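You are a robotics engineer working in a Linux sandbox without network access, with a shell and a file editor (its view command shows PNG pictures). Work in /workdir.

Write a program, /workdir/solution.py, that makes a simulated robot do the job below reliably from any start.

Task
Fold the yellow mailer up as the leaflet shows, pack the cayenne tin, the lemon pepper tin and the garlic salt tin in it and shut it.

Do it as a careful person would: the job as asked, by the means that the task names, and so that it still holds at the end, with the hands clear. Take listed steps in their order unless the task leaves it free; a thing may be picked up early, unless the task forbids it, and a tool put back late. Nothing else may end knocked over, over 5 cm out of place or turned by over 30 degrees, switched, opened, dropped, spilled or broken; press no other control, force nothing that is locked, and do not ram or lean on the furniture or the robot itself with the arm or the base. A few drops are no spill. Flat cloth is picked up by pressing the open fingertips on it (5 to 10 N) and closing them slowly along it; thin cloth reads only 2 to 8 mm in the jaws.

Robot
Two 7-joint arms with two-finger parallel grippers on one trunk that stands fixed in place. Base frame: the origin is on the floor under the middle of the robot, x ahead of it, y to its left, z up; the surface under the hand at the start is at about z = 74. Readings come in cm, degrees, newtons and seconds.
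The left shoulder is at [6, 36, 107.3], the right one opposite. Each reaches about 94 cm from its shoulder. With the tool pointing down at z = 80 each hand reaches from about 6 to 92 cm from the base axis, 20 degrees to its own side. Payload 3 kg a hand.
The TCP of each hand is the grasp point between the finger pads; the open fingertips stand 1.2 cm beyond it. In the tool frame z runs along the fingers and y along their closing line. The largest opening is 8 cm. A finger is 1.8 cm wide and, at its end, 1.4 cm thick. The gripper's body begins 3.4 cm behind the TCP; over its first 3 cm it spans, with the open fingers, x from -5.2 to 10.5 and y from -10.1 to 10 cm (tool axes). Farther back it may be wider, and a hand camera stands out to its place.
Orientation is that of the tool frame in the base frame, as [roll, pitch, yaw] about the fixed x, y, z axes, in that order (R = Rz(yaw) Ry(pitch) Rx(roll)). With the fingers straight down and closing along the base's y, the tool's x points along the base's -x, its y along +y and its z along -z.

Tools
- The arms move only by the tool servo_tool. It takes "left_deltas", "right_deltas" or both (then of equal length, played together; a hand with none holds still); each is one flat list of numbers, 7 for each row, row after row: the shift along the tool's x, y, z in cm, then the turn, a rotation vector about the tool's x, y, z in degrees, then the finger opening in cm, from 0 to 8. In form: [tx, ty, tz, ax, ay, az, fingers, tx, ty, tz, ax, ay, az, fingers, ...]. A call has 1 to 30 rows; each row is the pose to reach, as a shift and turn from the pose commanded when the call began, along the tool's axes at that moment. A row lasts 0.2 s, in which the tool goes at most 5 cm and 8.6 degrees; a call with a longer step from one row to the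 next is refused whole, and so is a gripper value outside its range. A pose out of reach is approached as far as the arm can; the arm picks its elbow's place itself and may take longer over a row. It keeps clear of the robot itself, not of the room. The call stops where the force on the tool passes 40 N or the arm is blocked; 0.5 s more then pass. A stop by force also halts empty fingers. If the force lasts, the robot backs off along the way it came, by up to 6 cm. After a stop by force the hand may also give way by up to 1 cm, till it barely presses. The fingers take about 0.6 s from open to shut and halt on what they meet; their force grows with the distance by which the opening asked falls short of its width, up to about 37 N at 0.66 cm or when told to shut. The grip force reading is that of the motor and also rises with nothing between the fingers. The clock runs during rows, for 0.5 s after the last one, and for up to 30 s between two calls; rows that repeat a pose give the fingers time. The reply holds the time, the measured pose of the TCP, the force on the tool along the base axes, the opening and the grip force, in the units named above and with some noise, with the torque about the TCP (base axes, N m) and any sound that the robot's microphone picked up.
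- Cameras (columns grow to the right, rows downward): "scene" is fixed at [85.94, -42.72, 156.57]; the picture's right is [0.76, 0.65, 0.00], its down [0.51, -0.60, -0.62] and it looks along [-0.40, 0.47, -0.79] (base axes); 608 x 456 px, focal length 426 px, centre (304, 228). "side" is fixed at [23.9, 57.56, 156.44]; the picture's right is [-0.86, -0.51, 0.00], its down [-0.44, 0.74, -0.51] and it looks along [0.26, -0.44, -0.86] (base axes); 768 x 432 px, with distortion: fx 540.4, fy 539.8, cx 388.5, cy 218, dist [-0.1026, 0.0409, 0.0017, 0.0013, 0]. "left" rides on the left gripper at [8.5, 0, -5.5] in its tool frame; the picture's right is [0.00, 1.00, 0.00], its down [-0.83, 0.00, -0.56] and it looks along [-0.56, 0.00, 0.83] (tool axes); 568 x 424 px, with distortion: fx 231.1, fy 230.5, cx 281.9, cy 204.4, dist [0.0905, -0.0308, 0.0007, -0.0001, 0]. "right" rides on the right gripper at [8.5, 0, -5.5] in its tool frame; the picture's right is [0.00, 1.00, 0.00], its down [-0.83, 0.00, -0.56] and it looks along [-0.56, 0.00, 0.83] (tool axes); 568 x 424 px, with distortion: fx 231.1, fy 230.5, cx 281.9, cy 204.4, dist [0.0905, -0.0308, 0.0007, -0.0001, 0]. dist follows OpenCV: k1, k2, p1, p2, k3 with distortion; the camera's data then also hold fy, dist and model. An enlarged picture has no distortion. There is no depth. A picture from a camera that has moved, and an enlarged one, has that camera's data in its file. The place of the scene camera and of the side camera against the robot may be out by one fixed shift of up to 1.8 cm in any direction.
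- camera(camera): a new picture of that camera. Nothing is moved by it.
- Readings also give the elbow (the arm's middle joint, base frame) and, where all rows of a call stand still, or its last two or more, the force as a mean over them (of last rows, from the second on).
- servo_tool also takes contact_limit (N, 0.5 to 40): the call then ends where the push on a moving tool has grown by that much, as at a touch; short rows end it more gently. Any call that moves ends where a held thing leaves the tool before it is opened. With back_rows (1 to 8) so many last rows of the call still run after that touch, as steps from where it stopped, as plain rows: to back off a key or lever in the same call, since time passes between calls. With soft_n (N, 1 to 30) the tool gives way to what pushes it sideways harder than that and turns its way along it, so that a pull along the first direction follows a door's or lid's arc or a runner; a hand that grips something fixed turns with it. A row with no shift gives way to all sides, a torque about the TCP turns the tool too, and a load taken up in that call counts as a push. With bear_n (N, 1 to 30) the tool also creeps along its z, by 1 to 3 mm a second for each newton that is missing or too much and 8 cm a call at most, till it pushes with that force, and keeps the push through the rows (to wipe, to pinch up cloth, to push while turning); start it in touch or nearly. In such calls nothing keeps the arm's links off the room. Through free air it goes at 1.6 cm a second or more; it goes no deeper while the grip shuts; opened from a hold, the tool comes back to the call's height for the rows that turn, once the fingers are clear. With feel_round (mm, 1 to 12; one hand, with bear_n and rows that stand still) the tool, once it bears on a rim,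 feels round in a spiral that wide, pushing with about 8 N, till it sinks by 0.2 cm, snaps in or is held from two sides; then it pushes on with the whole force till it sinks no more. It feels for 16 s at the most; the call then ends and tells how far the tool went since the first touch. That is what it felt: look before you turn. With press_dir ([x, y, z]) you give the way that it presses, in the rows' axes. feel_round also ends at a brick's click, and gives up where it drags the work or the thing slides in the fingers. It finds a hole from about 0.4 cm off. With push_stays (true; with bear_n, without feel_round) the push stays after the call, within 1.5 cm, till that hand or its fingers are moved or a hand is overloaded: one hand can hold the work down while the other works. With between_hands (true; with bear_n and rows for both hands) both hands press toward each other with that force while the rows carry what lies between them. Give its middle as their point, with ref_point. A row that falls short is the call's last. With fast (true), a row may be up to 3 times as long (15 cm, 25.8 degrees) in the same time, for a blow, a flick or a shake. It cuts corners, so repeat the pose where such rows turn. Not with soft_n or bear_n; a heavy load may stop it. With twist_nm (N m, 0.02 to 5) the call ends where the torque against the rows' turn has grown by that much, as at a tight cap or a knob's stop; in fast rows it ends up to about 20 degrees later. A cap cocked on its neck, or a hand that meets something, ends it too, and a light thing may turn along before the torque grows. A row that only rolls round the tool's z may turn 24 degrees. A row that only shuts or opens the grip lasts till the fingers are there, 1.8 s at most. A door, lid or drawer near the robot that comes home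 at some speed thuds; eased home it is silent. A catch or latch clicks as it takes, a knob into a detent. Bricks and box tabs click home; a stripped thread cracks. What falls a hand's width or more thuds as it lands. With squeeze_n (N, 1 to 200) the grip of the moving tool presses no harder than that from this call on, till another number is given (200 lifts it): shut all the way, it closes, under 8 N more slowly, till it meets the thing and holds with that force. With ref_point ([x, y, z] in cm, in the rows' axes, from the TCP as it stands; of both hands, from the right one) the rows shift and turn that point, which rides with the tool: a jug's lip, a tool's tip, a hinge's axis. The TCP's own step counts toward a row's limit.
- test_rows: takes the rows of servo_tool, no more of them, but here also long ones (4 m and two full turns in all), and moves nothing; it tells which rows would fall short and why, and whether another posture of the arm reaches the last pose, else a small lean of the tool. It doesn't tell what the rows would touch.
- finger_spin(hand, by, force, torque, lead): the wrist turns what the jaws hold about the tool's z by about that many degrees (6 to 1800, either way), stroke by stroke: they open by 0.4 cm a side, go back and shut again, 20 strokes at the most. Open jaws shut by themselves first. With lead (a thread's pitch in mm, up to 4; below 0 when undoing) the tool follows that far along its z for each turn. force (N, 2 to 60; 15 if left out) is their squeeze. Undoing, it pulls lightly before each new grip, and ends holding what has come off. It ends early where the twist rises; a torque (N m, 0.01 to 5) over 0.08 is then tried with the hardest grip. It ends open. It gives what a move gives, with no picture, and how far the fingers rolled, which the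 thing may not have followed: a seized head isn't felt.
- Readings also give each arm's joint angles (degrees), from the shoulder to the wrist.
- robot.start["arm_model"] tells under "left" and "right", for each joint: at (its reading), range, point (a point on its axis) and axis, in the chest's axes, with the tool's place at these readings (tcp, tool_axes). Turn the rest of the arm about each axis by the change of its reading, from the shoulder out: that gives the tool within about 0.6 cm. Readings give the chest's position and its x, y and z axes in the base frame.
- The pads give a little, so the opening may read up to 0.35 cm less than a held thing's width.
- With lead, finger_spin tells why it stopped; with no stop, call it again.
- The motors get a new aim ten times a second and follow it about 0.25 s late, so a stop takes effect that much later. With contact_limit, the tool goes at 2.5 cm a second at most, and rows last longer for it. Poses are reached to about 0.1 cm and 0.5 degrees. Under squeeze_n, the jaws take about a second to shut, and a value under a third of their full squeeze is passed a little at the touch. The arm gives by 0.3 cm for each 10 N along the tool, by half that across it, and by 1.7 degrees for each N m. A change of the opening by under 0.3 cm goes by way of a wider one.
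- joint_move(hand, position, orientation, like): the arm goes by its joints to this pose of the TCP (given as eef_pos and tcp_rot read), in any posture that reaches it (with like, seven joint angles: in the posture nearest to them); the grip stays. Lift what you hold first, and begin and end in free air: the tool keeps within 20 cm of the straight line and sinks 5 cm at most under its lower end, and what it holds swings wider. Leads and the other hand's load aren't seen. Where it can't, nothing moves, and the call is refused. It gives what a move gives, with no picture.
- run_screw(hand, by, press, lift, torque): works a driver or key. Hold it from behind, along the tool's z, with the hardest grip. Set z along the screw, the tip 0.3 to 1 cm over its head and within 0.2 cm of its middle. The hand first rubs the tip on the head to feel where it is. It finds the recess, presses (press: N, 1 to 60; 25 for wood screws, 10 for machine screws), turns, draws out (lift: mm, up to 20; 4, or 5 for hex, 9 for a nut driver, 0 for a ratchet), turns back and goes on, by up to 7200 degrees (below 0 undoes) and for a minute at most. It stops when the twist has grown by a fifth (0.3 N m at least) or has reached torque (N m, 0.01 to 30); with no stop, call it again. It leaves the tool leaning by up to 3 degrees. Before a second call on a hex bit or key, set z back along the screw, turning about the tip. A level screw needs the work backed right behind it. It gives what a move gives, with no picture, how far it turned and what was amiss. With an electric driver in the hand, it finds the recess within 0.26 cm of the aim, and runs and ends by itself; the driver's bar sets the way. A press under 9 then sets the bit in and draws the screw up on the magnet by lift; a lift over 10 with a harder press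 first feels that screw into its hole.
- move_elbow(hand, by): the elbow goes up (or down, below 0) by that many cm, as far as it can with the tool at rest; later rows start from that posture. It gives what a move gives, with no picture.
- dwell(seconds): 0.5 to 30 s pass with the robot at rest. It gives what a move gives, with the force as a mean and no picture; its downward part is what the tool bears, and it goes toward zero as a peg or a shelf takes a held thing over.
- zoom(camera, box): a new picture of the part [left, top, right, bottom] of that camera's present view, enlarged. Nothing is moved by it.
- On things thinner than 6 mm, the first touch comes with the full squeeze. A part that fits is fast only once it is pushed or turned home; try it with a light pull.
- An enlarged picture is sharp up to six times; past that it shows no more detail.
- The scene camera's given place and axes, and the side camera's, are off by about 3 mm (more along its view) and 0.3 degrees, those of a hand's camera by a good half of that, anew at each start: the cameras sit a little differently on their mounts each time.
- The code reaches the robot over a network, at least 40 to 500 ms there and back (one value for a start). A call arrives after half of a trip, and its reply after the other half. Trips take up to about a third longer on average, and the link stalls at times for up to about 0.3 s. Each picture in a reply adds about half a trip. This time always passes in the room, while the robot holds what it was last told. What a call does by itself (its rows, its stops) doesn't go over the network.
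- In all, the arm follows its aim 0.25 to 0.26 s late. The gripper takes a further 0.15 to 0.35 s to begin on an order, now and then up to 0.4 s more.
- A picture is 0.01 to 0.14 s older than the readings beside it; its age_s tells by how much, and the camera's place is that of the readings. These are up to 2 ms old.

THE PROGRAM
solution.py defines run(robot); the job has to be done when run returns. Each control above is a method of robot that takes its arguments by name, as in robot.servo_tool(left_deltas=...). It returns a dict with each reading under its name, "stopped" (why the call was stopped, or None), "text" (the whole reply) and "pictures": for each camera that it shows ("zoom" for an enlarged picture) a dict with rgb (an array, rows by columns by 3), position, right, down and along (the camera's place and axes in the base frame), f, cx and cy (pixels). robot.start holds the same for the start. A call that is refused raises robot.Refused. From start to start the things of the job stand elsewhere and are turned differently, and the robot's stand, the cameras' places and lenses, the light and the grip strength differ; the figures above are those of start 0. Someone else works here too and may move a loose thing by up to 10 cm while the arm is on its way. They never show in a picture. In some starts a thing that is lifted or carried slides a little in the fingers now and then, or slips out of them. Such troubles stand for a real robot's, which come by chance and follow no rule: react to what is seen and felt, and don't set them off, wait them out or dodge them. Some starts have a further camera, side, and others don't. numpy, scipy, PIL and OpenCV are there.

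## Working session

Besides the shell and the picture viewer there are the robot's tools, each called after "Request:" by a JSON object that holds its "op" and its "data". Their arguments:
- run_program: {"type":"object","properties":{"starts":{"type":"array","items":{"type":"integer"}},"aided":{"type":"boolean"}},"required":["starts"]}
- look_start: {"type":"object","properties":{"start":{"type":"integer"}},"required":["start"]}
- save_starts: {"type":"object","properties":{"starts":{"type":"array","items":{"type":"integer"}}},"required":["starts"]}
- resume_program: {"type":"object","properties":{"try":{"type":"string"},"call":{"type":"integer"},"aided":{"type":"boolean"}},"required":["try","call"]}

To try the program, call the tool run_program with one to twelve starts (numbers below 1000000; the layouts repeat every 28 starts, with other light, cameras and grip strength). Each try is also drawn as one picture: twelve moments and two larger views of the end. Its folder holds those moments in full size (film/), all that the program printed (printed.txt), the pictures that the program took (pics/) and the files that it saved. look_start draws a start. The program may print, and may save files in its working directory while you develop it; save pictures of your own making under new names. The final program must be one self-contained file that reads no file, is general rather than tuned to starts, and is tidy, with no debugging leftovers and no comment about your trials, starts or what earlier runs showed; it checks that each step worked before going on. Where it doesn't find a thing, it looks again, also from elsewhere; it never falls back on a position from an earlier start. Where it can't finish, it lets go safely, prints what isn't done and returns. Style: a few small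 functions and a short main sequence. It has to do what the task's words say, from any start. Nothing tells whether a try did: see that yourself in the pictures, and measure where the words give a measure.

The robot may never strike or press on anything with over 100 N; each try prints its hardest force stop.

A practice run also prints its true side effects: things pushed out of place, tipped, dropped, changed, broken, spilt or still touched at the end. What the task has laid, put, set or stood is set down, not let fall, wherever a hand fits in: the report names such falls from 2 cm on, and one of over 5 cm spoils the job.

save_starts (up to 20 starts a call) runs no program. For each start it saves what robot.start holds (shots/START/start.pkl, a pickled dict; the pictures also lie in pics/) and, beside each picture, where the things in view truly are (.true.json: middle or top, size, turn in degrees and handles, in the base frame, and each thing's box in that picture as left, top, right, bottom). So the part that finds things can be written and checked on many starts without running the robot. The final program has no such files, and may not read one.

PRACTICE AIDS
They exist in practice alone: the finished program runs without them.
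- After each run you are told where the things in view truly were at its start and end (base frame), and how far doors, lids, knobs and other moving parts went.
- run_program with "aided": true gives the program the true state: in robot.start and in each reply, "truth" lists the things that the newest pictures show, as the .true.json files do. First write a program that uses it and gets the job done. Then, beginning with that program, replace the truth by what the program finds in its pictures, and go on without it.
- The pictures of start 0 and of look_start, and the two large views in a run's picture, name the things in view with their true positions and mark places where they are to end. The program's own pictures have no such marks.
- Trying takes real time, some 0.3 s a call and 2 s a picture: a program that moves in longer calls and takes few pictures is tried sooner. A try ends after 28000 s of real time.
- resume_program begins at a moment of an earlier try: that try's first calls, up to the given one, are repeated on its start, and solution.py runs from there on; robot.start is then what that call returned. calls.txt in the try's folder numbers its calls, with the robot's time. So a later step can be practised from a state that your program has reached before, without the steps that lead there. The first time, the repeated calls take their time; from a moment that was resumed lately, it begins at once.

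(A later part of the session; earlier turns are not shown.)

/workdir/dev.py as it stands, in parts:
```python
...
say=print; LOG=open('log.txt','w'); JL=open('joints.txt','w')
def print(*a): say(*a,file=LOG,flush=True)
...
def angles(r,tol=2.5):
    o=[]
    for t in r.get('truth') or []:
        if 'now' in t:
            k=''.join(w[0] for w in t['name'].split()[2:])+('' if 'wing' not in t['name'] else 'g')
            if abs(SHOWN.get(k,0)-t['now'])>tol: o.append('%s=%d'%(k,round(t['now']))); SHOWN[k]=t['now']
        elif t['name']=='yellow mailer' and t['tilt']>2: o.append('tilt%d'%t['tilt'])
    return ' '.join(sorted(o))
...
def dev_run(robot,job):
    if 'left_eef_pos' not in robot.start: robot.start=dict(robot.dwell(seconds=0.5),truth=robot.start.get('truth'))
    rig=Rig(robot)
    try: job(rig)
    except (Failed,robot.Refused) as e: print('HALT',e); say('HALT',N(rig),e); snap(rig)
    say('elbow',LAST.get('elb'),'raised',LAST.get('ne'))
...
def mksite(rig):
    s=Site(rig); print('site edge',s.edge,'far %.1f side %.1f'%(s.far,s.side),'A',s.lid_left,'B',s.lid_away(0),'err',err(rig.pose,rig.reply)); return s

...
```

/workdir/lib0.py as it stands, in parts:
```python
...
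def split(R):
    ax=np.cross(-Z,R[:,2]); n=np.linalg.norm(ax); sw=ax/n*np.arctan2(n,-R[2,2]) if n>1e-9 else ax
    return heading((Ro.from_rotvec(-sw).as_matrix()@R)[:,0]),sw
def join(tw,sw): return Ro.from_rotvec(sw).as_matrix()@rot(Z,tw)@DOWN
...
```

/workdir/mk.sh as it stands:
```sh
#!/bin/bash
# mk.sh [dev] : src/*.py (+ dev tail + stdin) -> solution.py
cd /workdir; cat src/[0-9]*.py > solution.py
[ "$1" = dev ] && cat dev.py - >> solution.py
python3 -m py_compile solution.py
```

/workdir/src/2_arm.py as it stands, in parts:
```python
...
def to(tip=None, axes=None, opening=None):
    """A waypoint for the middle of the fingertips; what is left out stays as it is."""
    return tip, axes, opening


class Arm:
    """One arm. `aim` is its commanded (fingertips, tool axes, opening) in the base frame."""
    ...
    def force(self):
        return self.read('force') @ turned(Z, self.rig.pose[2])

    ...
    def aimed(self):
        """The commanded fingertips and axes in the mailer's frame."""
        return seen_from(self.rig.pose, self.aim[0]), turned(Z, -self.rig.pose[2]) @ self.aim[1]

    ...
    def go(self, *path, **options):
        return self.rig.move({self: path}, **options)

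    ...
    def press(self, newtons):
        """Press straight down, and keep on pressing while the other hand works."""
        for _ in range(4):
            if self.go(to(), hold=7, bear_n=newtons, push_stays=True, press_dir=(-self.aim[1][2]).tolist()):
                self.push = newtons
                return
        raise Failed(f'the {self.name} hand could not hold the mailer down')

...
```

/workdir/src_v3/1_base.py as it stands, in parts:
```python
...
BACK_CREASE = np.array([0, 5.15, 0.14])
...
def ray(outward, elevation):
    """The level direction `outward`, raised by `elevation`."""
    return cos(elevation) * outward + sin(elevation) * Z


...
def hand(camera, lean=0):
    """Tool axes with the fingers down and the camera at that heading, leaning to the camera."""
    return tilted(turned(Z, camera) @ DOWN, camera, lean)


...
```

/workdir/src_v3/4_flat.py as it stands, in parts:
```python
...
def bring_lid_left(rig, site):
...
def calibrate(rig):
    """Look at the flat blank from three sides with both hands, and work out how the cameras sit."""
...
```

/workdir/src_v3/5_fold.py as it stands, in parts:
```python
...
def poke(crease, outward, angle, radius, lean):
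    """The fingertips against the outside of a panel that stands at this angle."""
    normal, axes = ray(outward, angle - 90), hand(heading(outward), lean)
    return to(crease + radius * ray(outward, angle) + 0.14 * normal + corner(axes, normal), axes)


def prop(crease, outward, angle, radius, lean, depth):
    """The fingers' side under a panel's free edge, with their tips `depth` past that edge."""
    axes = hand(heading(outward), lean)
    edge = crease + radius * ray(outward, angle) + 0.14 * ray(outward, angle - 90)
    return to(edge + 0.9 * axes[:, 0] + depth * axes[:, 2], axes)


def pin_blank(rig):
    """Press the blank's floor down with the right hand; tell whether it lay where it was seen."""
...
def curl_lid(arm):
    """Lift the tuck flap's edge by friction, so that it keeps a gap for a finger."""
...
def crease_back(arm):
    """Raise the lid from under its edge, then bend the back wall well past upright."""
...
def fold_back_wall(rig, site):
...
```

View /tmp/m.png

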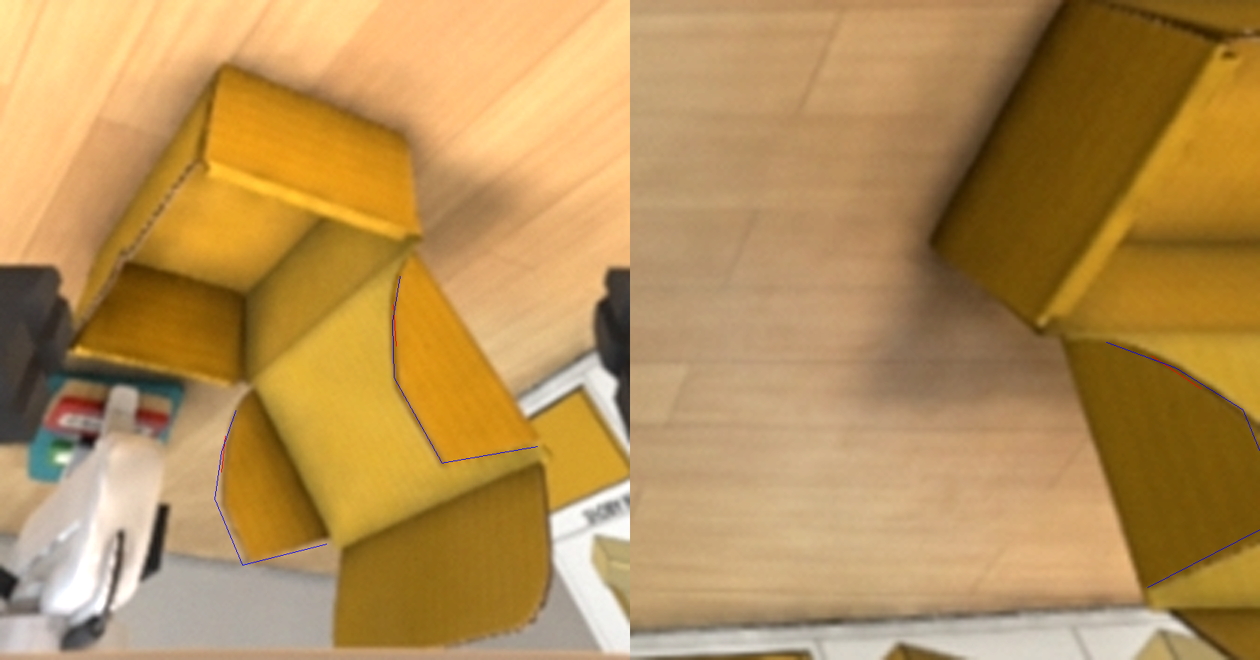

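View /tmp/m2.png

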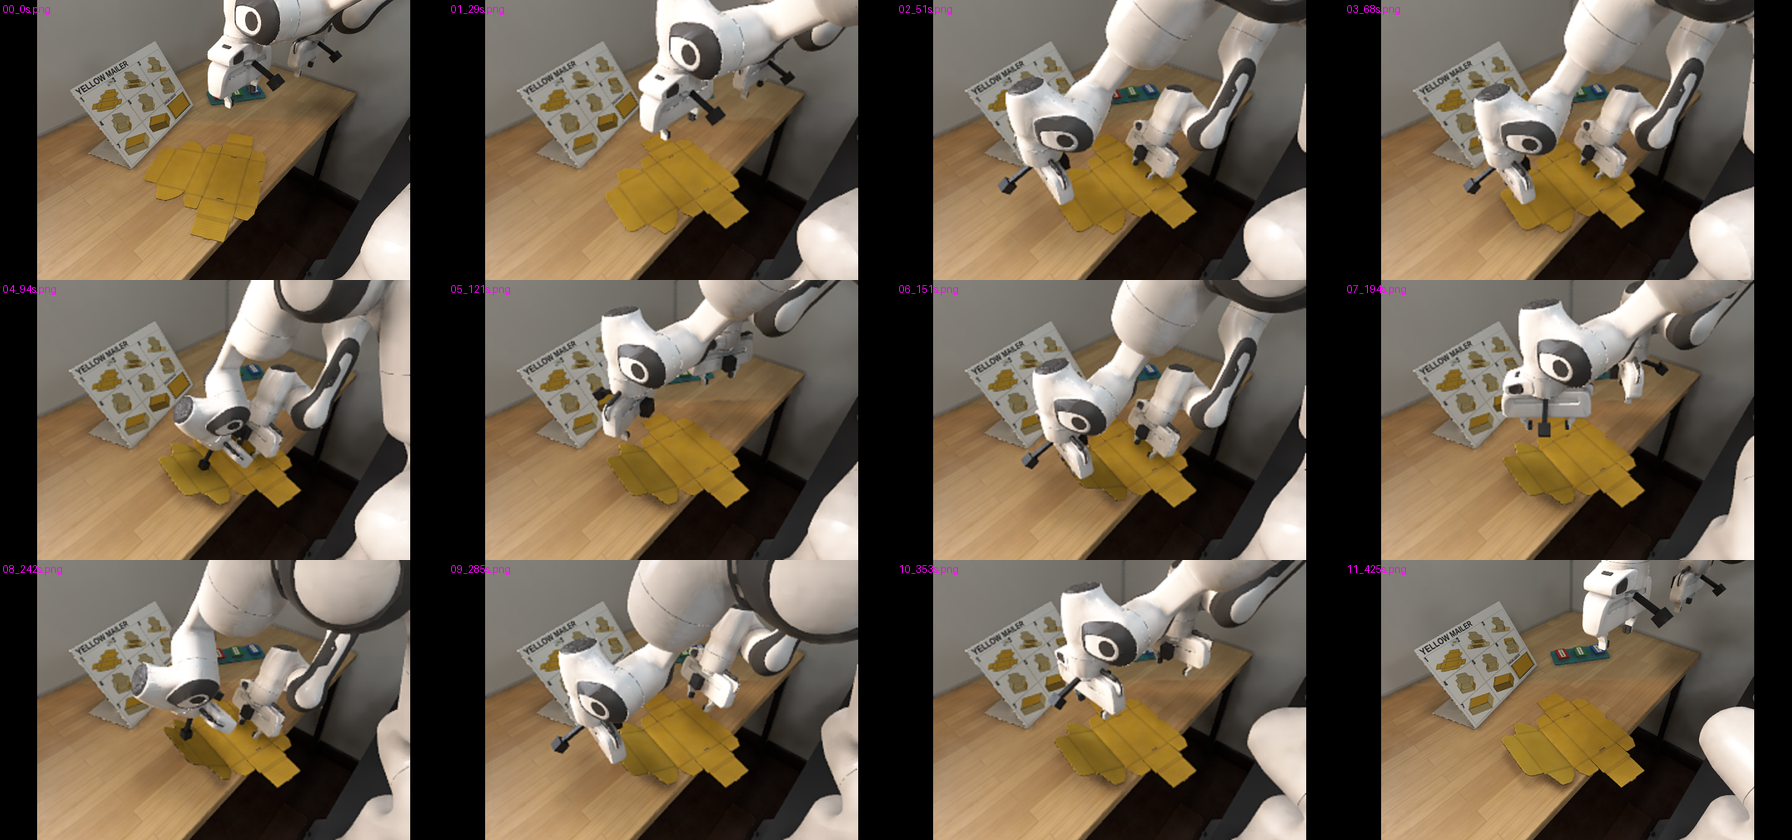

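```bash
cd /workdir && cp -r src src_v4 && cat > back2.txt <<'E'
def job(rig):
    VERB.update(['curl_lid','crease_back'])
    site=mksite(rig); fold_back_wall(rig,site); say('DONE',rig.reply['time'])
def run(robot): dev_run(robot,job)
E
./mk.sh dev < back2.txt; for d in runs/110_* runs/108_*; do python3 - $d <<'E'
import sys
L=[l.split() for l in open(sys.argv[1]+'/calls.txt')]
k=[i for i,l in enumerate(L) if l[3].startswith('dwell')]
if not k: sys.exit()
k=k[0]; j=max(i for i in range(k) if L[i][3]=='camera')
print(sys.argv[1][5:],' '.join('%.1f'%(float(L[i][1])-float(L[i-1][1])) for i in range(j+1,k+1)))
E
done
```

```text
110_start162 2.2 1.6 1.0 1.1 1.0 1.0 1.0 1.0 1.1 1.0 1.0 3.9 2.6 6.8 2.2 4.2 1.0 1.1 1.0 6.6
110_start163 1.8 1.9 1.3 1.3 1.2 1.3 1.4 1.3 1.2 1.3 1.3 4.1 2.9 7.0 2.4 4.5 1.3 1.3 1.3 6.9
110_start164 1.6 1.5 1.0 1.0 1.0 1.0 1.0 1.0 1.0 3.8 2.6 6.6 2.2 4.2 1.0 0.9 1.0 6.6
110_start165 1.8 2.3 2.6 1.2 1.3 2.0 1.3 1.2 1.3 1.3 1.3 1.4 1.3 4.1 2.9 7.0 2.5 4.5 1.3 1.3 1.3 6.8
110_start166 1.6 1.7 1.0 1.1 1.1 1.0 1.1 1.1 1.1 1.0 1.1 1.1 1.0 1.1 3.9 2.7 6.8 2.3 4.3 1.0 1.1 1.1 1.2 6.6
110_start167 2.4 1.8 1.1 1.2 1.2 1.1 1.2 1.2 1.1 1.2 1.2 1.1 1.2 1.2 4.0 2.7 6.8 2.4 4.4 1.1 1.2 1.1 6.8
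110_start168 1.3 1.6 0.9 1.0 1.0 1.0 1.0 1.0 1.0 3.8 1.0 2.2 2.3 6.6 2.2 4.2 1.0 1.0 0.9 6.6
110_start170 1.8 1.8 1.2 1.1 1.2 1.1 1.2 1.2 1.2 1.1 1.2 3.9 2.8 6.8 2.3 4.4 1.2 1.1 1.2 6.7
110_start172 1.5 1.7 1.0 1.1 1.1 1.1 1.1 1.0 1.1 1.1 3.9 2.7 6.6 2.3 4.3 1.1 1.1 1.1 6.6
110_start174 1.5 1.6 1.0 1.0 1.1 1.0 1.0 1.0 1.0 1.0 1.0 2.2 2.2 2.4 3.4 6.6 2.2 4.9 6.6
110_start175 1.4 1.7 1.0 1.1 1.0 1.1 1.0 1.1 1.1 1.0 3.9 2.6 6.9 2.3 4.3 1.0 1.1 1.1 1.0 6.7
110_start187 1.3 1.6 1.0 1.0 0.9 1.0 1.0 1.0 1.0 3.8 2.5 6.6 2.2 4.3 2.2 1.2 1.0 6.6
108_start152 1.8 1.9 1.3 1.2 1.3 1.3 1.3 1.2 1.3 1.3 1.3 4.0 2.9 6.9 2.5 4.5 1.2 1.3 1.3 6.9
108_start153 1.6 1.6 1.0 0.9 1.0 1.0 1.0 1.0 1.0 3.7 2.6 6.6 2.2 4.2 0.9 1.0 1.0 6.6
108_start154 1.7 1.9 1.2 1.2 1.2 1.3 1.2 1.2 1.1 1.2 1.2 1.2 3.9 2.8 6.8 2.4 4.4 1.2 1.1 1.2 6.8
108_start155 2.1 1.6 1.1 1.0 0.9 1.0 0.9 1.0 0.9 1.0 1.0 3.7 2.6 6.6 2.3 4.1 1.0 1.0 1.0 6.5
108_start156 1.7 1.8 1.2 1.2 1.1 1.2 1.1 1.2 1.2 1.2 1.2 3.9 2.8 6.9 2.4 4.4 1.2 1.2 1.4 6.7
108_start157 1.8 1.9 1.2 1.3 1.2 1.3 1.3 1.3 1.2 1.2 1.3 1.3 4.1 2.8 7.0 2.4 4.5 1.2 1.3 1.2 6.9
108_start158 1.5 1.7 1.0 1.1 1.0 1.1 1.0 1.1 1.0 1.1 1.0 3.8 2.7 6.8 2.2 4.3 1.0 1.1 1.2 6.6
108_start160 1.4 1.5 1.0 0.9 1.0 0.9 1.0 0.9 1.0 0.9 1.0 0.9 1.0 3.8 2.5 6.6 2.1 4.2 0.9 1.0 0.9 6.6
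108_start161 1.5 1.6 1.7 1.0 1.0 1.0 1.0 1.0 1.0 1.0 3.8 2.6 6.6 2.2 4.1 1.0 1.0 1.0 6.6
108_start169 1.6 1.7 1.1 1.1 1.0 1.1 1.2 1.0 1.1 1.1 1.1 1.1 3.9 2.7 6.7 2.3 4.3 1.1 1.1 1.1 6.7
108_start177 1.7 1.9 1.2 1.1 1.2 1.2 1.2 1.2 1.1 1.2 1.2 3.9 2.9 6.8 2.4 4.3 1.2 1.2 1.1 6.8
```

Request:
{"op": "run_program", "data": {"starts": [174], "aided": true}}

```text
start 174: the program ran to its end; ended at 99 s after 57 calls; force stops 0; side effects: none; picture: runs/112_start174/film.png
truly, at the start (base frame, cm): yellow mailer middle [52.0, 25.0, 74.1], turned -64.0 degrees; cayenne tin middle [86.7, -9.2, 75.6], turned 148.0 degrees; yellow mailer inside top [52.3, 25.2, 74.3], turned -64.0 degrees; lemon pepper tin middle [81.8, -16.2, 75.6], turned 143.0 degrees; garlic salt tin middle [76.9, -23.1, 75.6], turned 149.0 degrees; yellow mailer front wall middle [44.7, 21.5, 74.1], turned to 0.0 degrees (shut 90.0, open 0.0); yellow mailer back wall middle [59.3, 28.6, 74.1], turned to -0.0 degrees (shut 90.0, open 0.0); yellow mailer right front ear middle [49.9, 11.0, 74.1], turned to -0.0 degrees (shut 90.0, open 0.0); yellow mailer right outer wall middle [57.5, 13.5, 74.1], turned to -0.0 degrees (shut 90.0, open 0.0); yellow mailer left front ear middle [39.7, 32.2, 74.1], turned to -0.0 degrees (shut 90.0, open 0.0); yellow mailer left outer wall middle [46.4, 36.6, 74.1], turned to -0.0 degrees (shut 90.0, open 0.0); yellow mailer right wall top middle [59.0, 10.6, 74.1], turned to -0.0 degrees (shut 90.0, open 0.0); yellow mailer right back ear middle [64.2, 17.9, 74.1], turned to 0.0 degrees (shut 90.0, open 0.0); yellow mailer right inner wall middle [60.4, 7.7, 74.1], turned to -0.0 degrees (shut 90.0, open 0.0); yellow mailer left back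 ear middle [54.0, 39.1, 74.1], turned to 0.0 degrees (shut 90.0, open 0.0); yellow mailer left wall top middle [45.0, 39.5, 74.1], turned to -0.0 degrees (shut 90.0, open 0.0)
truly, at the end (base frame, cm): yellow mailer middle [50.2, 20.0, 74.1], turned -20.0 degrees; cayenne tin middle [86.7, -9.2, 75.6], turned 148.0 degrees; yellow mailer inside top [50.3, 20.3, 74.3], turned -20.0 degrees; lemon pepper tin middle [81.8, -16.2, 75.6], turned 143.0 degrees; garlic salt tin middle [76.9, -23.1, 75.6], turned 149.0 degrees; yellow mailer front wall middle [47.5, 12.4, 74.2], turned to 0.1 degrees (shut 90.0, open 0.0); yellow mailer tuck flap middle [54.9, 33.0, 89.9], turned to -0.6 degrees (shut 90.0, open 0.0); yellow mailer left front ear middle [36.4, 16.4, 74.2], turned to -0.0 degrees (shut 90.0, open 0.0); yellow mailer right front ear middle [58.6, 8.5, 74.2], turned to 0.1 degrees (shut 90.0, open 0.0); yellow mailer lid middle [53.3, 28.6, 83.9], turned to -28.5 degrees (shut 90.0, open 0.0); yellow mailer back wall middle [52.1, 25.3, 77.1], turned to 80.4 degrees (shut 90.0, open 0.0); yellow mailer left outer wall middle [38.1, 24.3, 74.2], turned to 0.0 degrees (shut 90.0, open 0.0); yellow mailer right outer wall middle [62.2, 15.6, 74.2], turned to 0.0 degrees (shut 90.0, open 0.0); yellow mailer left lid wing middle [43.1, 32.3, 83.9], turned to 0.1 degrees (shut 90.0, open 0.0); yellow mailer left wall top middle [35.0, 25.4, 74.2], turned to 0.1 degrees (shut 90.0, open 0.0); yellow mailer right lid wing middle [63.5, 25.0, 83.9], turned to 0.1 degrees (shut 90.0, open 0.0)
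truly, parts that move: yellow mailer front wall turns from 90 (shut) to 0 (open) degrees: 0 at the start, 0 to 0.1 on the way, 0.1 at the end; yellow mailer back wall turns from 90 (shut) to 0 (open) degrees: -0 at the start, -0 to 143.7 on the way, 80.4 at the end; yellow mailer right front ear turns from 90 (shut) to 0 (open) degrees: -0 at the start, -0 to 0.1 on the way, 0.1 at the end; yellow mailer right outer wall turns from 90 (shut) to 0 (open) degrees: -0 at the start, -0 to 0.1 on the way, 0 at the end; yellow mailer left front ear turns from 90 (shut) to 0 (open) degrees: -0 at the start, -0 to -0 on the way, -0 at the end; yellow mailer left outer wall turns from 90 (shut) to 0 (open) degrees: -0 at the start, -0.2 to 0.1 on the way, 0 at the end; yellow mailer right wall top turns from 90 (shut) to 0 (open) degrees: -0 at the start, -0 to 0.1 on the way, 0.1 at the end; yellow mailer right back ear turns from 90 (shut) to 0 (open) degrees: 0 at the start, -20.2 to 0.1 on the way, -7.5 at the end
DONE 98.6
elbow (-37.2, 'overlook') raised 2
```

```bash
cd /workdir && cut -c1-200 runs/112_start174/log.txt
```

```text
site edge 38.0 far 79.5 side 22.0 A [ 50.  20. -18.] B [ 50.  22. -90.] err [-0.12  0.03  0.04]
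[10] slide_blank t=23   
[29] calibrate t=44 True  
[31] pin_blank lookl moved 0.11 err [-0.04  0.08 -0.03] 
[34] pin_blank lookl moved 0.13 err [-0.01  0.11  0.01] 
[35] curl_lid:732 L[-0.01 27.7   0.94] M[ 50.2  20.1 -19.7] 
[36] curl_lid:733 L[-0.01 27.43  0.06] 
[37] curl_lid:735 L[-0.   27.42  0.07] 
[38] curl_lid:735 L[ 0.01 27.26  0.07] 
[39] curl_lid:735 L[ 0.01 27.25  0.03] 
[40] curl_lid:735 L[ 0.01 27.25  0.03] F[1.  0.7 2.1] 
[41] curl_lid:735 L[ 0.04 27.18  0.04] 
[42] curl_lid:735 L[ 0.04 27.18  0.02] F[-0.1 -0.1  2.3] 
[43] curl_lid:735 L[ 0.04 27.08  0.03] 
[44] curl_lid:735 L[ 0.04 27.08  0.02] F[-1.   3.6  0.2] 
[45] curl_lid:735 L[ 0.01 27.09  0.1 ] F[0.4 6.7 0.1] 
[46] curl_lid:739 L[ 0.07 23.34 10.58] F[-1.9  7.   3.4] bw=6 l=32 tf=8
[47] curl_lid:740 L[-0.04 27.03  0.52] bw=0 l=9 tf=0
[47] curl_lid t=68   
[49] crease_back:749 L[-0.06 11.05  4.21] bw=49 l=26
[50] crease_back:753 L[0.11 2.01 3.24] d[0.11 0.77 0.57] F[-0.2 14.6 12.8] bw=137 l=-47 lbe=-4 rbe=-4
[51] crease_back:758 L[0.13 1.85 3.05] d[0.13 0.68 0.57] F[-0.8 13.5 12.9] bw=140 l=-52 lbe=-10 rbe=-10
[52] crease_back:758 L[0.12 1.79 2.99] d[0.12 0.69 0.7 ] F[-1.3 11.9 15.4] 
[53] crease_back:758 L[0.12 1.7  2.89] d[0.12 0.66 0.79] F[-1.4 12.  18.2] l=-55 lbe=-16 rbe=-16
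[54] crease_back:758 L[0.12 1.66 2.85] d[0.12 0.69 0.94] F[-1.2 13.5 18.7] bw=143
[56] crease_back:761 L[-0.04 23.93 24.04] bw=80 l=-28 lbe=-8 rbe=-8
[56] crease_back t=96 True  
```

```bash
cd /workdir && cat > back3.txt <<'E'
go0=Arm.go
def _go(arm,*path,**o):
    if o.get('step')==1.5 and len(path)>9:
        for p in path:
            r=go0(arm,p,**o); th={t['name'][14:]:t.get('now') for t in arm.rig.reply['truth']}
            w,l=th.get('back wall'),th.get('lid'); ax=arm.aimed[1]; c=arm.tip-0.9*ax[:,0]
            print('wall',w,'lid',l,'tuck',th.get('tuck flap'),'r',None if w is None else round(np.linalg.norm(c-BACK_CREASE-5.91*ray(Y,w)),1),'F',arm.force.round(1))
        return r
    return go0(arm,*path,**o)
Arm.go=_go
def job(rig):
    VERB.update(['crease_back'])
    site=mksite(rig); fold_back_wall(rig,site); say('DONE',rig.reply['time'])
def run(robot): dev_run(robot,job)
E
./mk.sh dev < back3.txt
```

```text
(no output)
```

Request:
{"op": "run_program", "data": {"starts": [174], "aided": true}}

```text
start 174: the program ran to its end; ended at 119 s after 75 calls; force stops 0; side effects: none; picture: runs/113_start174/film.png
truly, at the start (base frame, cm): yellow mailer middle [52.0, 25.0, 74.1], turned -64.0 degrees; cayenne tin middle [86.7, -9.2, 75.6], turned 148.0 degrees; yellow mailer inside top [52.3, 25.2, 74.3], turned -64.0 degrees; lemon pepper tin middle [81.8, -16.2, 75.6], turned 143.0 degrees; garlic salt tin middle [76.9, -23.1, 75.6], turned 149.0 degrees; yellow mailer front wall middle [44.7, 21.5, 74.1], turned to 0.0 degrees (shut 90.0, open 0.0); yellow mailer back wall middle [59.3, 28.6, 74.1], turned to -0.0 degrees (shut 90.0, open 0.0); yellow mailer right front ear middle [49.9, 11.0, 74.1], turned to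 -0.0 degrees (shut 90.0, open 0.0); yellow mailer right outer wall middle [57.5, 13.5, 74.1], turned to -0.0 degrees (shut 90.0, open 0.0); yellow mailer left front ear middle [39.7, 32.2, 74.1], turned to -0.0 degrees (shut 90.0, open 0.0); yellow mailer left outer wall middle [46.4, 36.6, 74.1], turned to -0.0 degrees (shut 90.0, open 0.0); yellow mailer right wall top middle [59.0, 10.6, 74.1], turned to -0.0 degrees (shut 90.0, open 0.0); yellow mailer right back ear middle [64.2, 17.9, 74.1], turned to 0.0 degrees (shut 90.0, open 0.0); yellow mailer right inner wall middle [60.4, 7.7, 74.1], turned to -0.0 degrees (shut 90.0, open 0.0); yellow mailer left back ear middle [54.0, 39.1, 74.1], turned to 0.0 degrees (shut 90.0, open 0.0); yellow mailer left wall top middle [45.0, 39.5, 74.1], turned to -0.0 degrees (shut 90.0, open 0.0)
truly, at the end (base frame, cm): yellow mailer middle [49.6, 19.9, 74.1], turned -20.0 degrees; cayenne tin middle [86.7, -9.2, 75.6], turned 148.0 degrees; yellow mailer inside top [49.7, 20.3, 74.3], turned -20.0 degrees; lemon pepper tin middle [81.8, -16.2, 75.6], turned 143.0 degrees; garlic salt tin middle [76.9, -23.1, 75.6], turned 149.0 degrees; yellow mailer front wall middle [46.8, 12.3, 74.2], turned to 0.9 degrees (shut 90.0, open 0.0); yellow mailer tuck flap middle [54.4, 33.1, 89.8], turned to -1.0 degrees (shut 90.0, open 0.0); yellow mailer left front ear middle [35.8, 16.4, 74.2], turned to 0.0 degrees (shut 90.0, open 0.0); yellow mailer right front ear middle [57.9, 8.4, 74.2], turned to 0.1 degrees (shut 90.0, open 0.0); yellow mailer lid middle [52.7, 28.6, 83.9], turned to -28.5 degrees (shut 90.0, open 0.0); yellow mailer back wall middle [51.5, 25.2, 77.1], turned to 80.0 degrees (shut 90.0, open 0.0); yellow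 mailer left outer wall middle [37.6, 24.3, 74.2], turned to 0.4 degrees (shut 90.0, open 0.0); yellow mailer right outer wall middle [61.6, 15.6, 74.2], turned to 0.0 degrees (shut 90.0, open 0.0); yellow mailer left lid wing middle [42.6, 32.3, 83.9], turned to 0.0 degrees (shut 90.0, open 0.0); yellow mailer left wall top middle [34.5, 25.4, 74.2], turned to -0.0 degrees (shut 90.0, open 0.0); yellow mailer right lid wing middle [63.0, 25.0, 83.9], turned to 0.1 degrees (shut 90.0, open 0.0)
truly, parts that move: yellow mailer front wall turns from 90 (shut) to 0 (open) degrees: 0 at the start, 0 to 0.9 on the way, 0.9 at the end; yellow mailer back wall turns from 90 (shut) to 0 (open) degrees: -0 at the start, -0 to 143.6 on the way, 80 at the end; yellow mailer right front ear turns from 90 (shut) to 0 (open) degrees: -0 at the start, -0 to 0.1 on the way, 0.1 at the end; yellow mailer right outer wall turns from 90 (shut) to 0 (open) degrees: -0 at the start, -0 to -0 on the way, 0 at the end; yellow mailer left front ear turns from 90 (shut) to 0 (open) degrees: -0 at the start, -0 to -0 on the way, 0 at the end; yellow mailer left outer wall turns from 90 (shut) to 0 (open) degrees: -0 at the start, -0.4 to 0.4 on the way, 0.4 at the end; yellow mailer right wall top turns from 90 (shut) to 0 (open) degrees: -0 at the start, -0.1 to -0 on the way, -0 at the end; yellow mailer right back ear turns from 90 (shut) to 0 (open) degrees: 0 at the start, -20.1 to 0.1 on the way, -7.7 at the end
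DONE 119.1
elbow (-37.2, 'overlook') raised 2
```

```bash
cd /workdir && cut -c1-200 runs/113_start174/log.txt | tail -22
```

```text
site edge 38.0 far 79.4 side 22.0 A [ 50.  20. -18.] B [ 50.  22. -90.] err [-0.11  0.01  0.03]
[10] slide_blank t=22   
[19] slide_blank t=38   
[38] calibrate t=59 True  
[40] pin_blank lookl moved 0.17 err [-0.1   0.16  0.17] 
[43] pin_blank lookl moved 0.05 err [-0.05  0.13  0.08] 
[56] curl_lid t=82  l=9 
wall -0.0 lid 9.1 tuck 0.6 r 14.7 F [ 0.2 -0.3  0.5]
wall -0.0 lid 12.1 tuck 0.6 r 14.2 F [ 0.4  0.  -0.8]
wall 1.7 lid 16.6 tuck 0.6 r 13.7 F [ 0.2  0.2 -1.1]
wall 6.3 lid 20.5 tuck 1.1 r 13.5 F [0.1 0.5 0.1]
wall 10.3 lid 25.1 tuck 2.2 r 13.5 F [-0.   0.1 -0.7]
wall 20.9 lid 32.4 tuck 2.7 r 13.9 F [ 0.4  2.3 -0.3]
wall 29.5 lid 33.5 tuck 2.9 r 12.9 F [ 0.1  1.7 -1.8]
wall 48.2 lid 35.5 tuck 2.9 r 12.9 F [ 0.3  1.  -1. ]
wall 72.4 lid 37.2 tuck 2.8 r 13.0 F [-0.7  0.9 -0.8]
wall 56.6 lid 46.5 tuck 1.1 r 9.0 F [-0.4  1.9  1.3]
wall 44.6 lid 29.4 tuck 0.9 r 3.9 F [-0.3  0.3 -0.2]
wall 45.4 lid 32.4 tuck 0.9 r 1.2 F [-1.6  1.1  0.2]
[74] crease_back t=117 True bw=80 l=-28 lbe=-8 rbe=-8 
```

```bash
cd /workdir && awk '$2>225 && $2<292 {printf "%s:%s:%s ", $1,$2,substr($4,1,3)}' runs/110_start174/calls.txt; python3 - <<'E'
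from PIL import Image
d='runs/110_start174/'
fs=['03_68s','04_94s','05_121s','06_151s','08_242s','09_285s']
im=Image.new('RGB',(1800,1450))
for i,f in enumerate(fs):
    a=Image.open(d+'film/'+f+'.png'); im.paste(a.crop((210,110,510,360)).resize((600,500),Image.BICUBIC),(600*(i%3),500*(i//3)))
for i,f in enumerate(['042_left','104_left','161_left']):
    im.paste(Image.open(d+'pics/'+f+'.png').resize((600,450)),(600*i,1000))
im.save('/tmp/m.png')
E
```

```text
145:225.7:ser 146:226.7:ser 147:227.7:ser 148:231.5:ser 149:234.2:ser 150:241.6:ser 151:243.8:ser 152:247.9:ser 153:254.5:dwe 154:259.5:ser 155:261.9:ser 156:263.8:ser 157:265.6:ser 158:266.8:ser 159:266.9:cam 160:269.8:ser 161:271.1:ser 162:271.2:cam 163:271.4:cam 164:274.0:ser 165:275.8:ser 166:277.6:ser 167:278.9:ser 168:278.9:cam 169:279.1:cam 170:281.0:ser 171:282.8:ser 172:282.9:cam 173:283.2:cam 174:284.8:ser 175:284.9:cam 176:286.3:ser 177:288.5:ser 178:288.5:cam 179:289.9:ser 180:291.5:ser 
```

View /tmp/m.png

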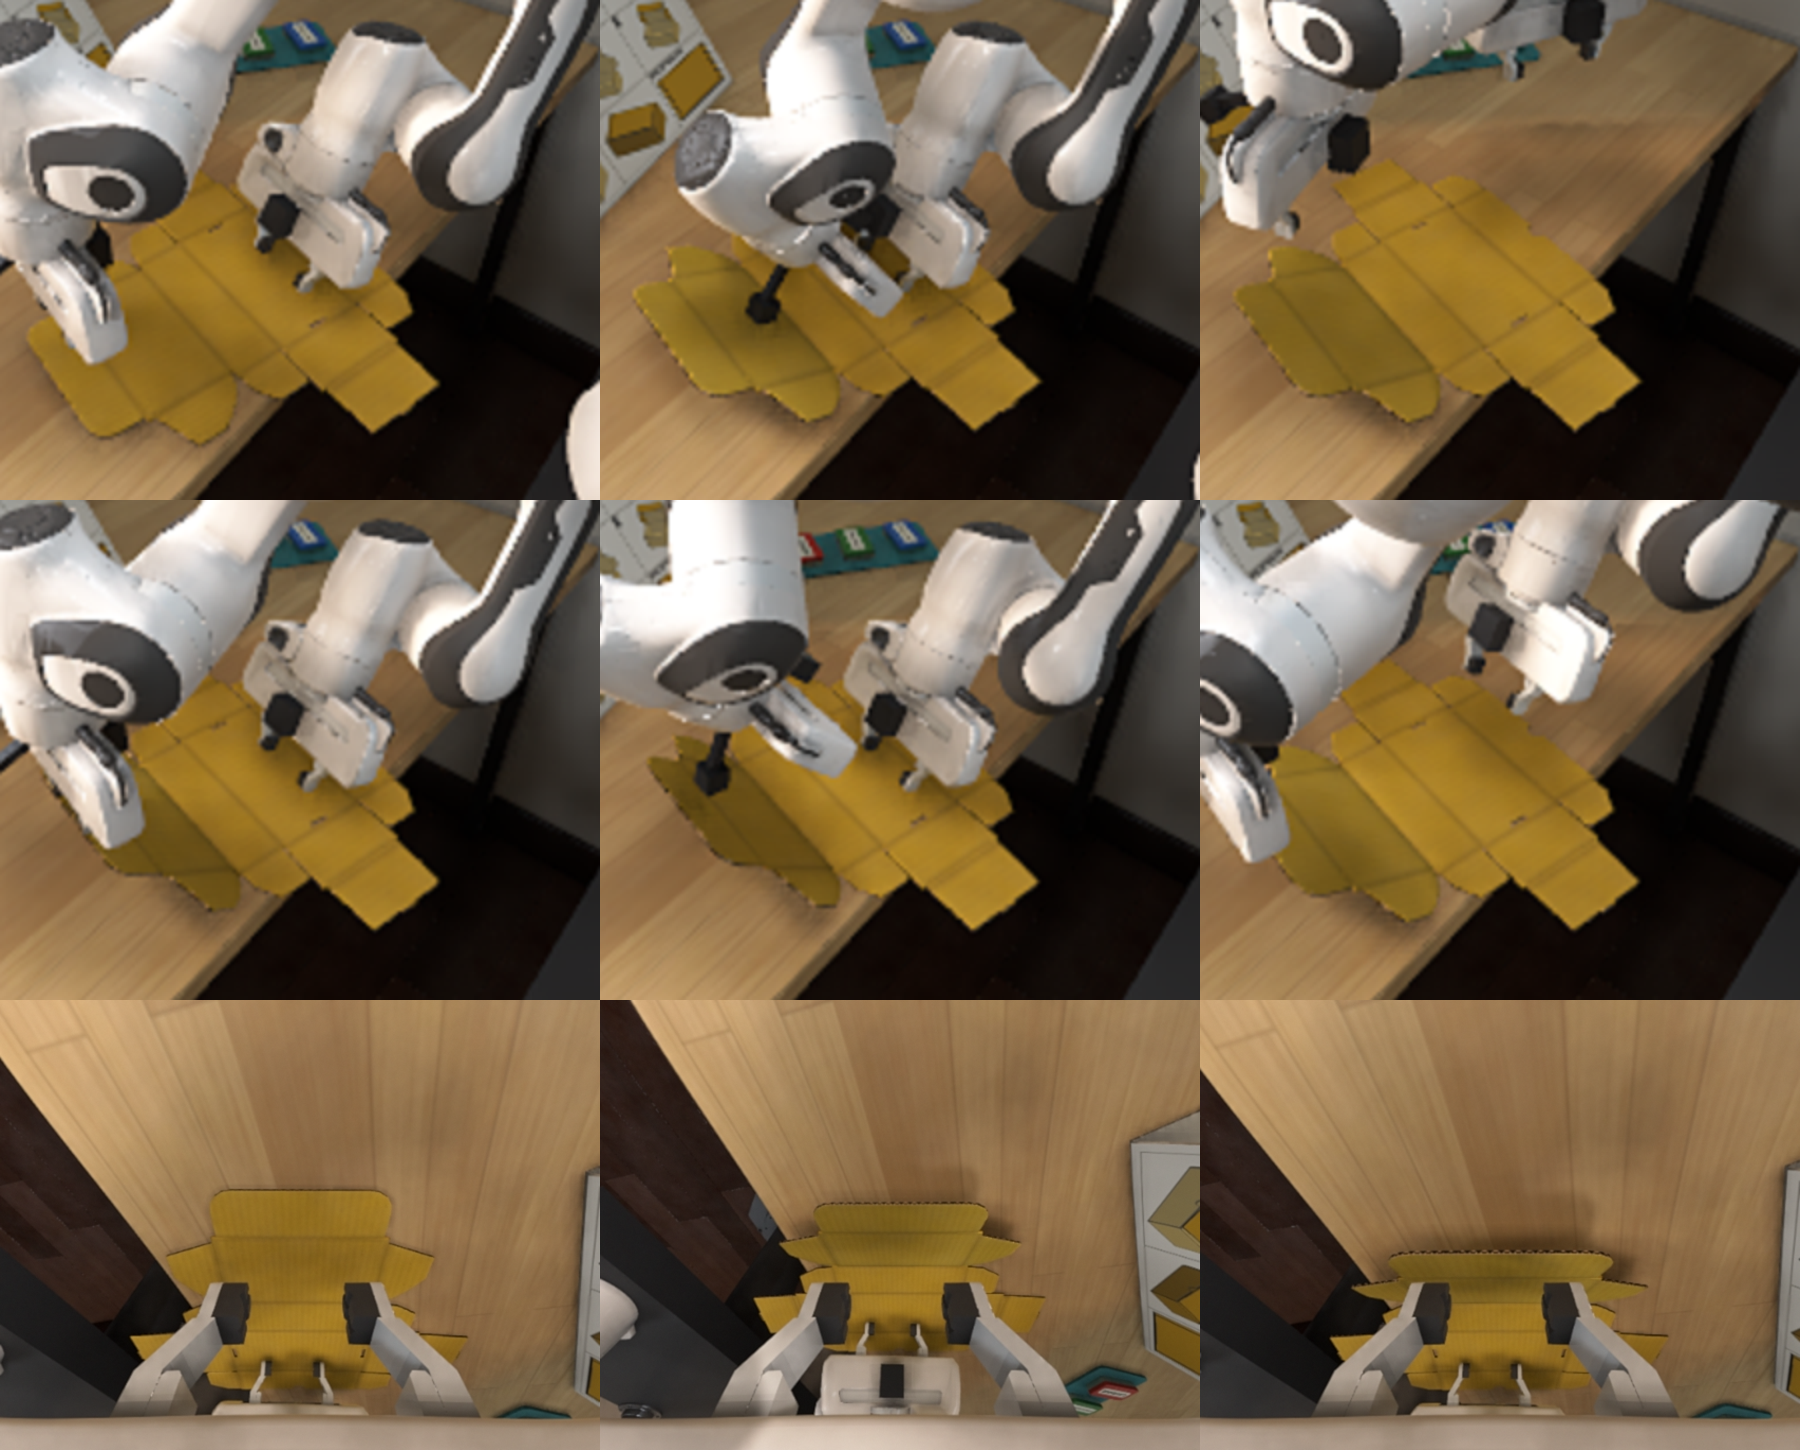

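```bash
cd /workdir && head -10 back3.txt > back4.txt && cat >> back4.txt <<'E'
def job(rig):
    site=mksite(rig); bring_lid_left(rig,site); calibrate(rig); pin_blank(rig); curl_lid(rig.left)
    rig.right.go(to((-1,-2,2)),to((-1,8.5,1.3))); rig.right.press(13)
    L=rig.left; LC=BACK_CREASE+5.91*Y
    L.go(*[prop(BACK_CREASE, Y, a, 21.35, l, d) for a,l,d in ((7, 27, 1.4), (10, 35, 2), (15, 42, 2.3))],*[poke(LC,Y,a,13,50) for a in (30,45,60,75,60,45,30)],step=1.5)
    L.go(to((0,30,8)),to((0,30,22),hand(90)),to((0,21,20)),to((0,21,2.5)),to((0,22,18)),step=2)
    rig.right.go(to(rig.right.tip + Z), to((-1, -14, 12), hand(-93, 15)), step=2); print('provoked',angles(rig.reply))
    pin_blank(rig); curl_lid(L); crease_back(L)
def run(robot): dev_run(robot,job)
E
./mk.sh dev < back4.txt
```

```text
(no output)
```

Request:
{"op": "run_program", "data": {"starts": [174], "aided": true}}

```text
start 174: the program ran to its end; ended at 156 s after 97 calls; force stops 0; side effects: fry mailer is still touched; picture: runs/114_start174/film.png
truly, at the start (base frame, cm): yellow mailer middle [52.0, 25.0, 74.1], turned -64.0 degrees; cayenne tin middle [86.7, -9.2, 75.6], turned 148.0 degrees; yellow mailer inside top [52.3, 25.2, 74.3], turned -64.0 degrees; lemon pepper tin middle [81.8, -16.2, 75.6], turned 143.0 degrees; garlic salt tin middle [76.9, -23.1, 75.6], turned 149.0 degrees; yellow mailer front wall middle [44.7, 21.5, 74.1], turned to 0.0 degrees (shut 90.0, open 0.0); yellow mailer back wall middle [59.3, 28.6, 74.1], turned to -0.0 degrees (shut 90.0, open 0.0); yellow mailer right front ear middle [49.9, 11.0, 74.1], turned to -0.0 degrees (shut 90.0, open 0.0); yellow mailer right outer wall middle [57.5, 13.5, 74.1], turned to -0.0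 degrees (shut 90.0, open 0.0); yellow mailer left front ear middle [39.7, 32.2, 74.1], turned to -0.0 degrees (shut 90.0, open 0.0); yellow mailer left outer wall middle [46.4, 36.6, 74.1], turned to -0.0 degrees (shut 90.0, open 0.0); yellow mailer right wall top middle [59.0, 10.6, 74.1], turned to -0.0 degrees (shut 90.0, open 0.0); yellow mailer right back ear middle [64.2, 17.9, 74.1], turned to 0.0 degrees (shut 90.0, open 0.0); yellow mailer right inner wall middle [60.4, 7.7, 74.1], turned to -0.0 degrees (shut 90.0, open 0.0); yellow mailer left back ear middle [54.0, 39.1, 74.1], turned to 0.0 degrees (shut 90.0, open 0.0); yellow mailer left wall top middle [45.0, 39.5, 74.1], turned to -0.0 degrees (shut 90.0, open 0.0)
truly, at the end (base frame, cm): yellow mailer middle [50.5, 20.9, 74.1], turned -20.0 degrees; cayenne tin middle [86.7, -9.2, 75.6], turned 148.0 degrees; yellow mailer inside top [50.7, 21.3, 74.3], turned -20.0 degrees; lemon pepper tin middle [81.8, -16.2, 75.6], turned 143.0 degrees; garlic salt tin middle [76.9, -23.1, 75.6], turned 149.0 degrees; yellow mailer front wall middle [47.8, 13.3, 74.2], turned to 0.1 degrees (shut 90.0, open 0.0); yellow mailer back wall middle [53.2, 28.6, 74.1], turned to -0.0 degrees (shut 90.0, open 0.0); yellow mailer left outer wall middle [38.5, 25.2, 74.2], turned to 0.1 degrees (shut 90.0, open 0.0); yellow mailer left front ear middle [36.8, 17.4, 74.2], turned to 0.0 degrees (shut 90.0, open 0.0); yellow mailer right front ear middle [58.9, 9.5, 74.2], turned to 0.1 degrees (shut 90.0, open 0.0); yellow mailer right outer wall middle [62.6, 16.6, 74.2], turned to 0.1 degrees (shut 90.0, open 0.0); yellow mailer left back ear middle [42.1, 32.4, 74.2], turned to 0.2 degrees (shut 90.0, open 0.0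); yellow mailer left wall top middle [35.4, 26.3, 74.2], turned to 0.0 degrees (shut 90.0, open 0.0); yellow mailer right back ear middle [64.3, 24.5, 74.2], turned to 0.1 degrees (shut 90.0, open 0.0); yellow mailer right wall top middle [65.7, 15.5, 74.2], turned to 0.0 degrees (shut 90.0, open 0.0); yellow mailer lid middle [55.8, 35.6, 76.2], turned to 24.1 degrees (shut 90.0, open 0.0)
truly, parts that move: yellow mailer front wall turns from 90 (shut) to 0 (open) degrees: 0 at the start, 0 to 0.1 on the way, 0.1 at the end; yellow mailer back wall turns from 90 (shut) to 0 (open) degrees: -0 at the start, -0 to 11.4 on the way, -0 at the end; yellow mailer right front ear turns from 90 (shut) to 0 (open) degrees: -0 at the start, -0 to 0.1 on the way, 0.1 at the end; yellow mailer right outer wall turns from 90 (shut) to 0 (open) degrees: -0 at the start, -0 to 0.1 on the way, 0.1 at the end; yellow mailer left front ear turns from 90 (shut) to 0 (open) degrees: -0 at the start, -0 to -0 on the way, 0 at the end; yellow mailer left outer wall turns from 90 (shut) to 0 (open) degrees: -0 at the start, -0.3 to 0.5 on the way, 0.1 at the end; yellow mailer right wall top turns from 90 (shut) to 0 (open) degrees: -0 at the start, -0 to -0 on the way, 0 at the end; yellow mailer right back ear turns from 90 (shut) to 0 (open) degrees: 0 at the start, 0 to 0.1 on the way, 0.1 at the end
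elbow (-37.2, 'overlook') raised 2
```

```bash
cd /workdir && cut -c1-200 runs/114_start174/log.txt | tail -32
```

```text
[10] slide_blank t=24   
[29] calibrate t=48 True  
[31] pin_blank lookl moved 0.13 err [-0.02  0.11  0.21] 
[34] pin_blank lookl moved 0.09 err [-0.    0.15  0.26] 
[47] curl_lid t=72  l=8 
wall -0.0 lid 11.3 tuck 0.2 r 14.9 F [-0.6  4.8  1.8]
wall 0.0 lid 15.7 tuck 0.7 r 14.1 F [-0.1 -0.4 -0.3]
wall 0.0 lid 21.5 tuck 2.2 r 13.7 F [-0.7  1.3  0. ]
wall 0.4 lid 31.5 tuck 4.4 r 12.9 F [ 1.   1.9 -0.9]
wall 2.7 lid 42.6 tuck 4.2 r 12.8 F [-0.5  0.8 -0.7]
wall 2.4 lid 59.0 tuck 4.0 r 12.8 F [-1.1  2.2 -1.3]
wall 0.8 lid 76.4 tuck 4.0 r 12.9 F [ 0.4  2.4 -0.1]
wall 0.5 lid 61.7 tuck 2.9 r 12.9 F [-0.1  0.6 -0.6]
wall 0.4 lid 46.5 tuck 2.1 r 12.9 F [-0.8  1.2 -0.5]
wall 0.4 lid 34.1 tuck 1.4 r 12.9 F [-0.8  0.4 -0.3]
provoked l=25
[64] pin_blank lookl moved 0.97 err [-0.03  0.09  0.72] 
[67] pin_blank lookl moved 0.17 err [-0.05 -0.07  0.37] 
[82] curl_lid t=125  l=34 
wall -0.0 lid 33.8 tuck 0.4 r 14.6 F [-0.7  0.1 -0.2]
wall -0.0 lid 33.8 tuck 0.4 r 14.0 F [-0.2 -0.6  0. ]
wall -0.0 lid 33.8 tuck 0.4 r 13.6 F [ 0.5  0.2 -0.1]
wall -0.0 lid 33.8 tuck 0.4 r 13.7 F [-0.1 -0.9 -0.1]
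wall 1.6 lid 38.0 tuck 0.4 r 14.1 F [-0.1 -0.1 -0.8]
wall 5.8 lid 54.5 tuck 1.0 r 14.9 F [0.3 1.2 0.3]
wall 7.6 lid 63.6 tuck 1.4 r 14.4 F [ 0.7 -0.3 -0.9]
wall 11.4 lid 78.9 tuck 3.4 r 16.0 F [0.9 0.6 0.6]
wall -0.0 lid 39.7 tuck None r 19.7 F [ 0.1 -0.1  0.4]
wall -0.0 lid 39.7 tuck 1.2 r 14.3 F [-0.8  0.7  0.5]
wall -0.0 lid 18.5 tuck -0.1 r 7.5 F [-0.1 -0.3  0.9]
wall -0.0 lid 10.4 tuck -0.3 r 4.7 F [0.1 0.1 1.2]
[97] crease_back t=156 False l=24 
```

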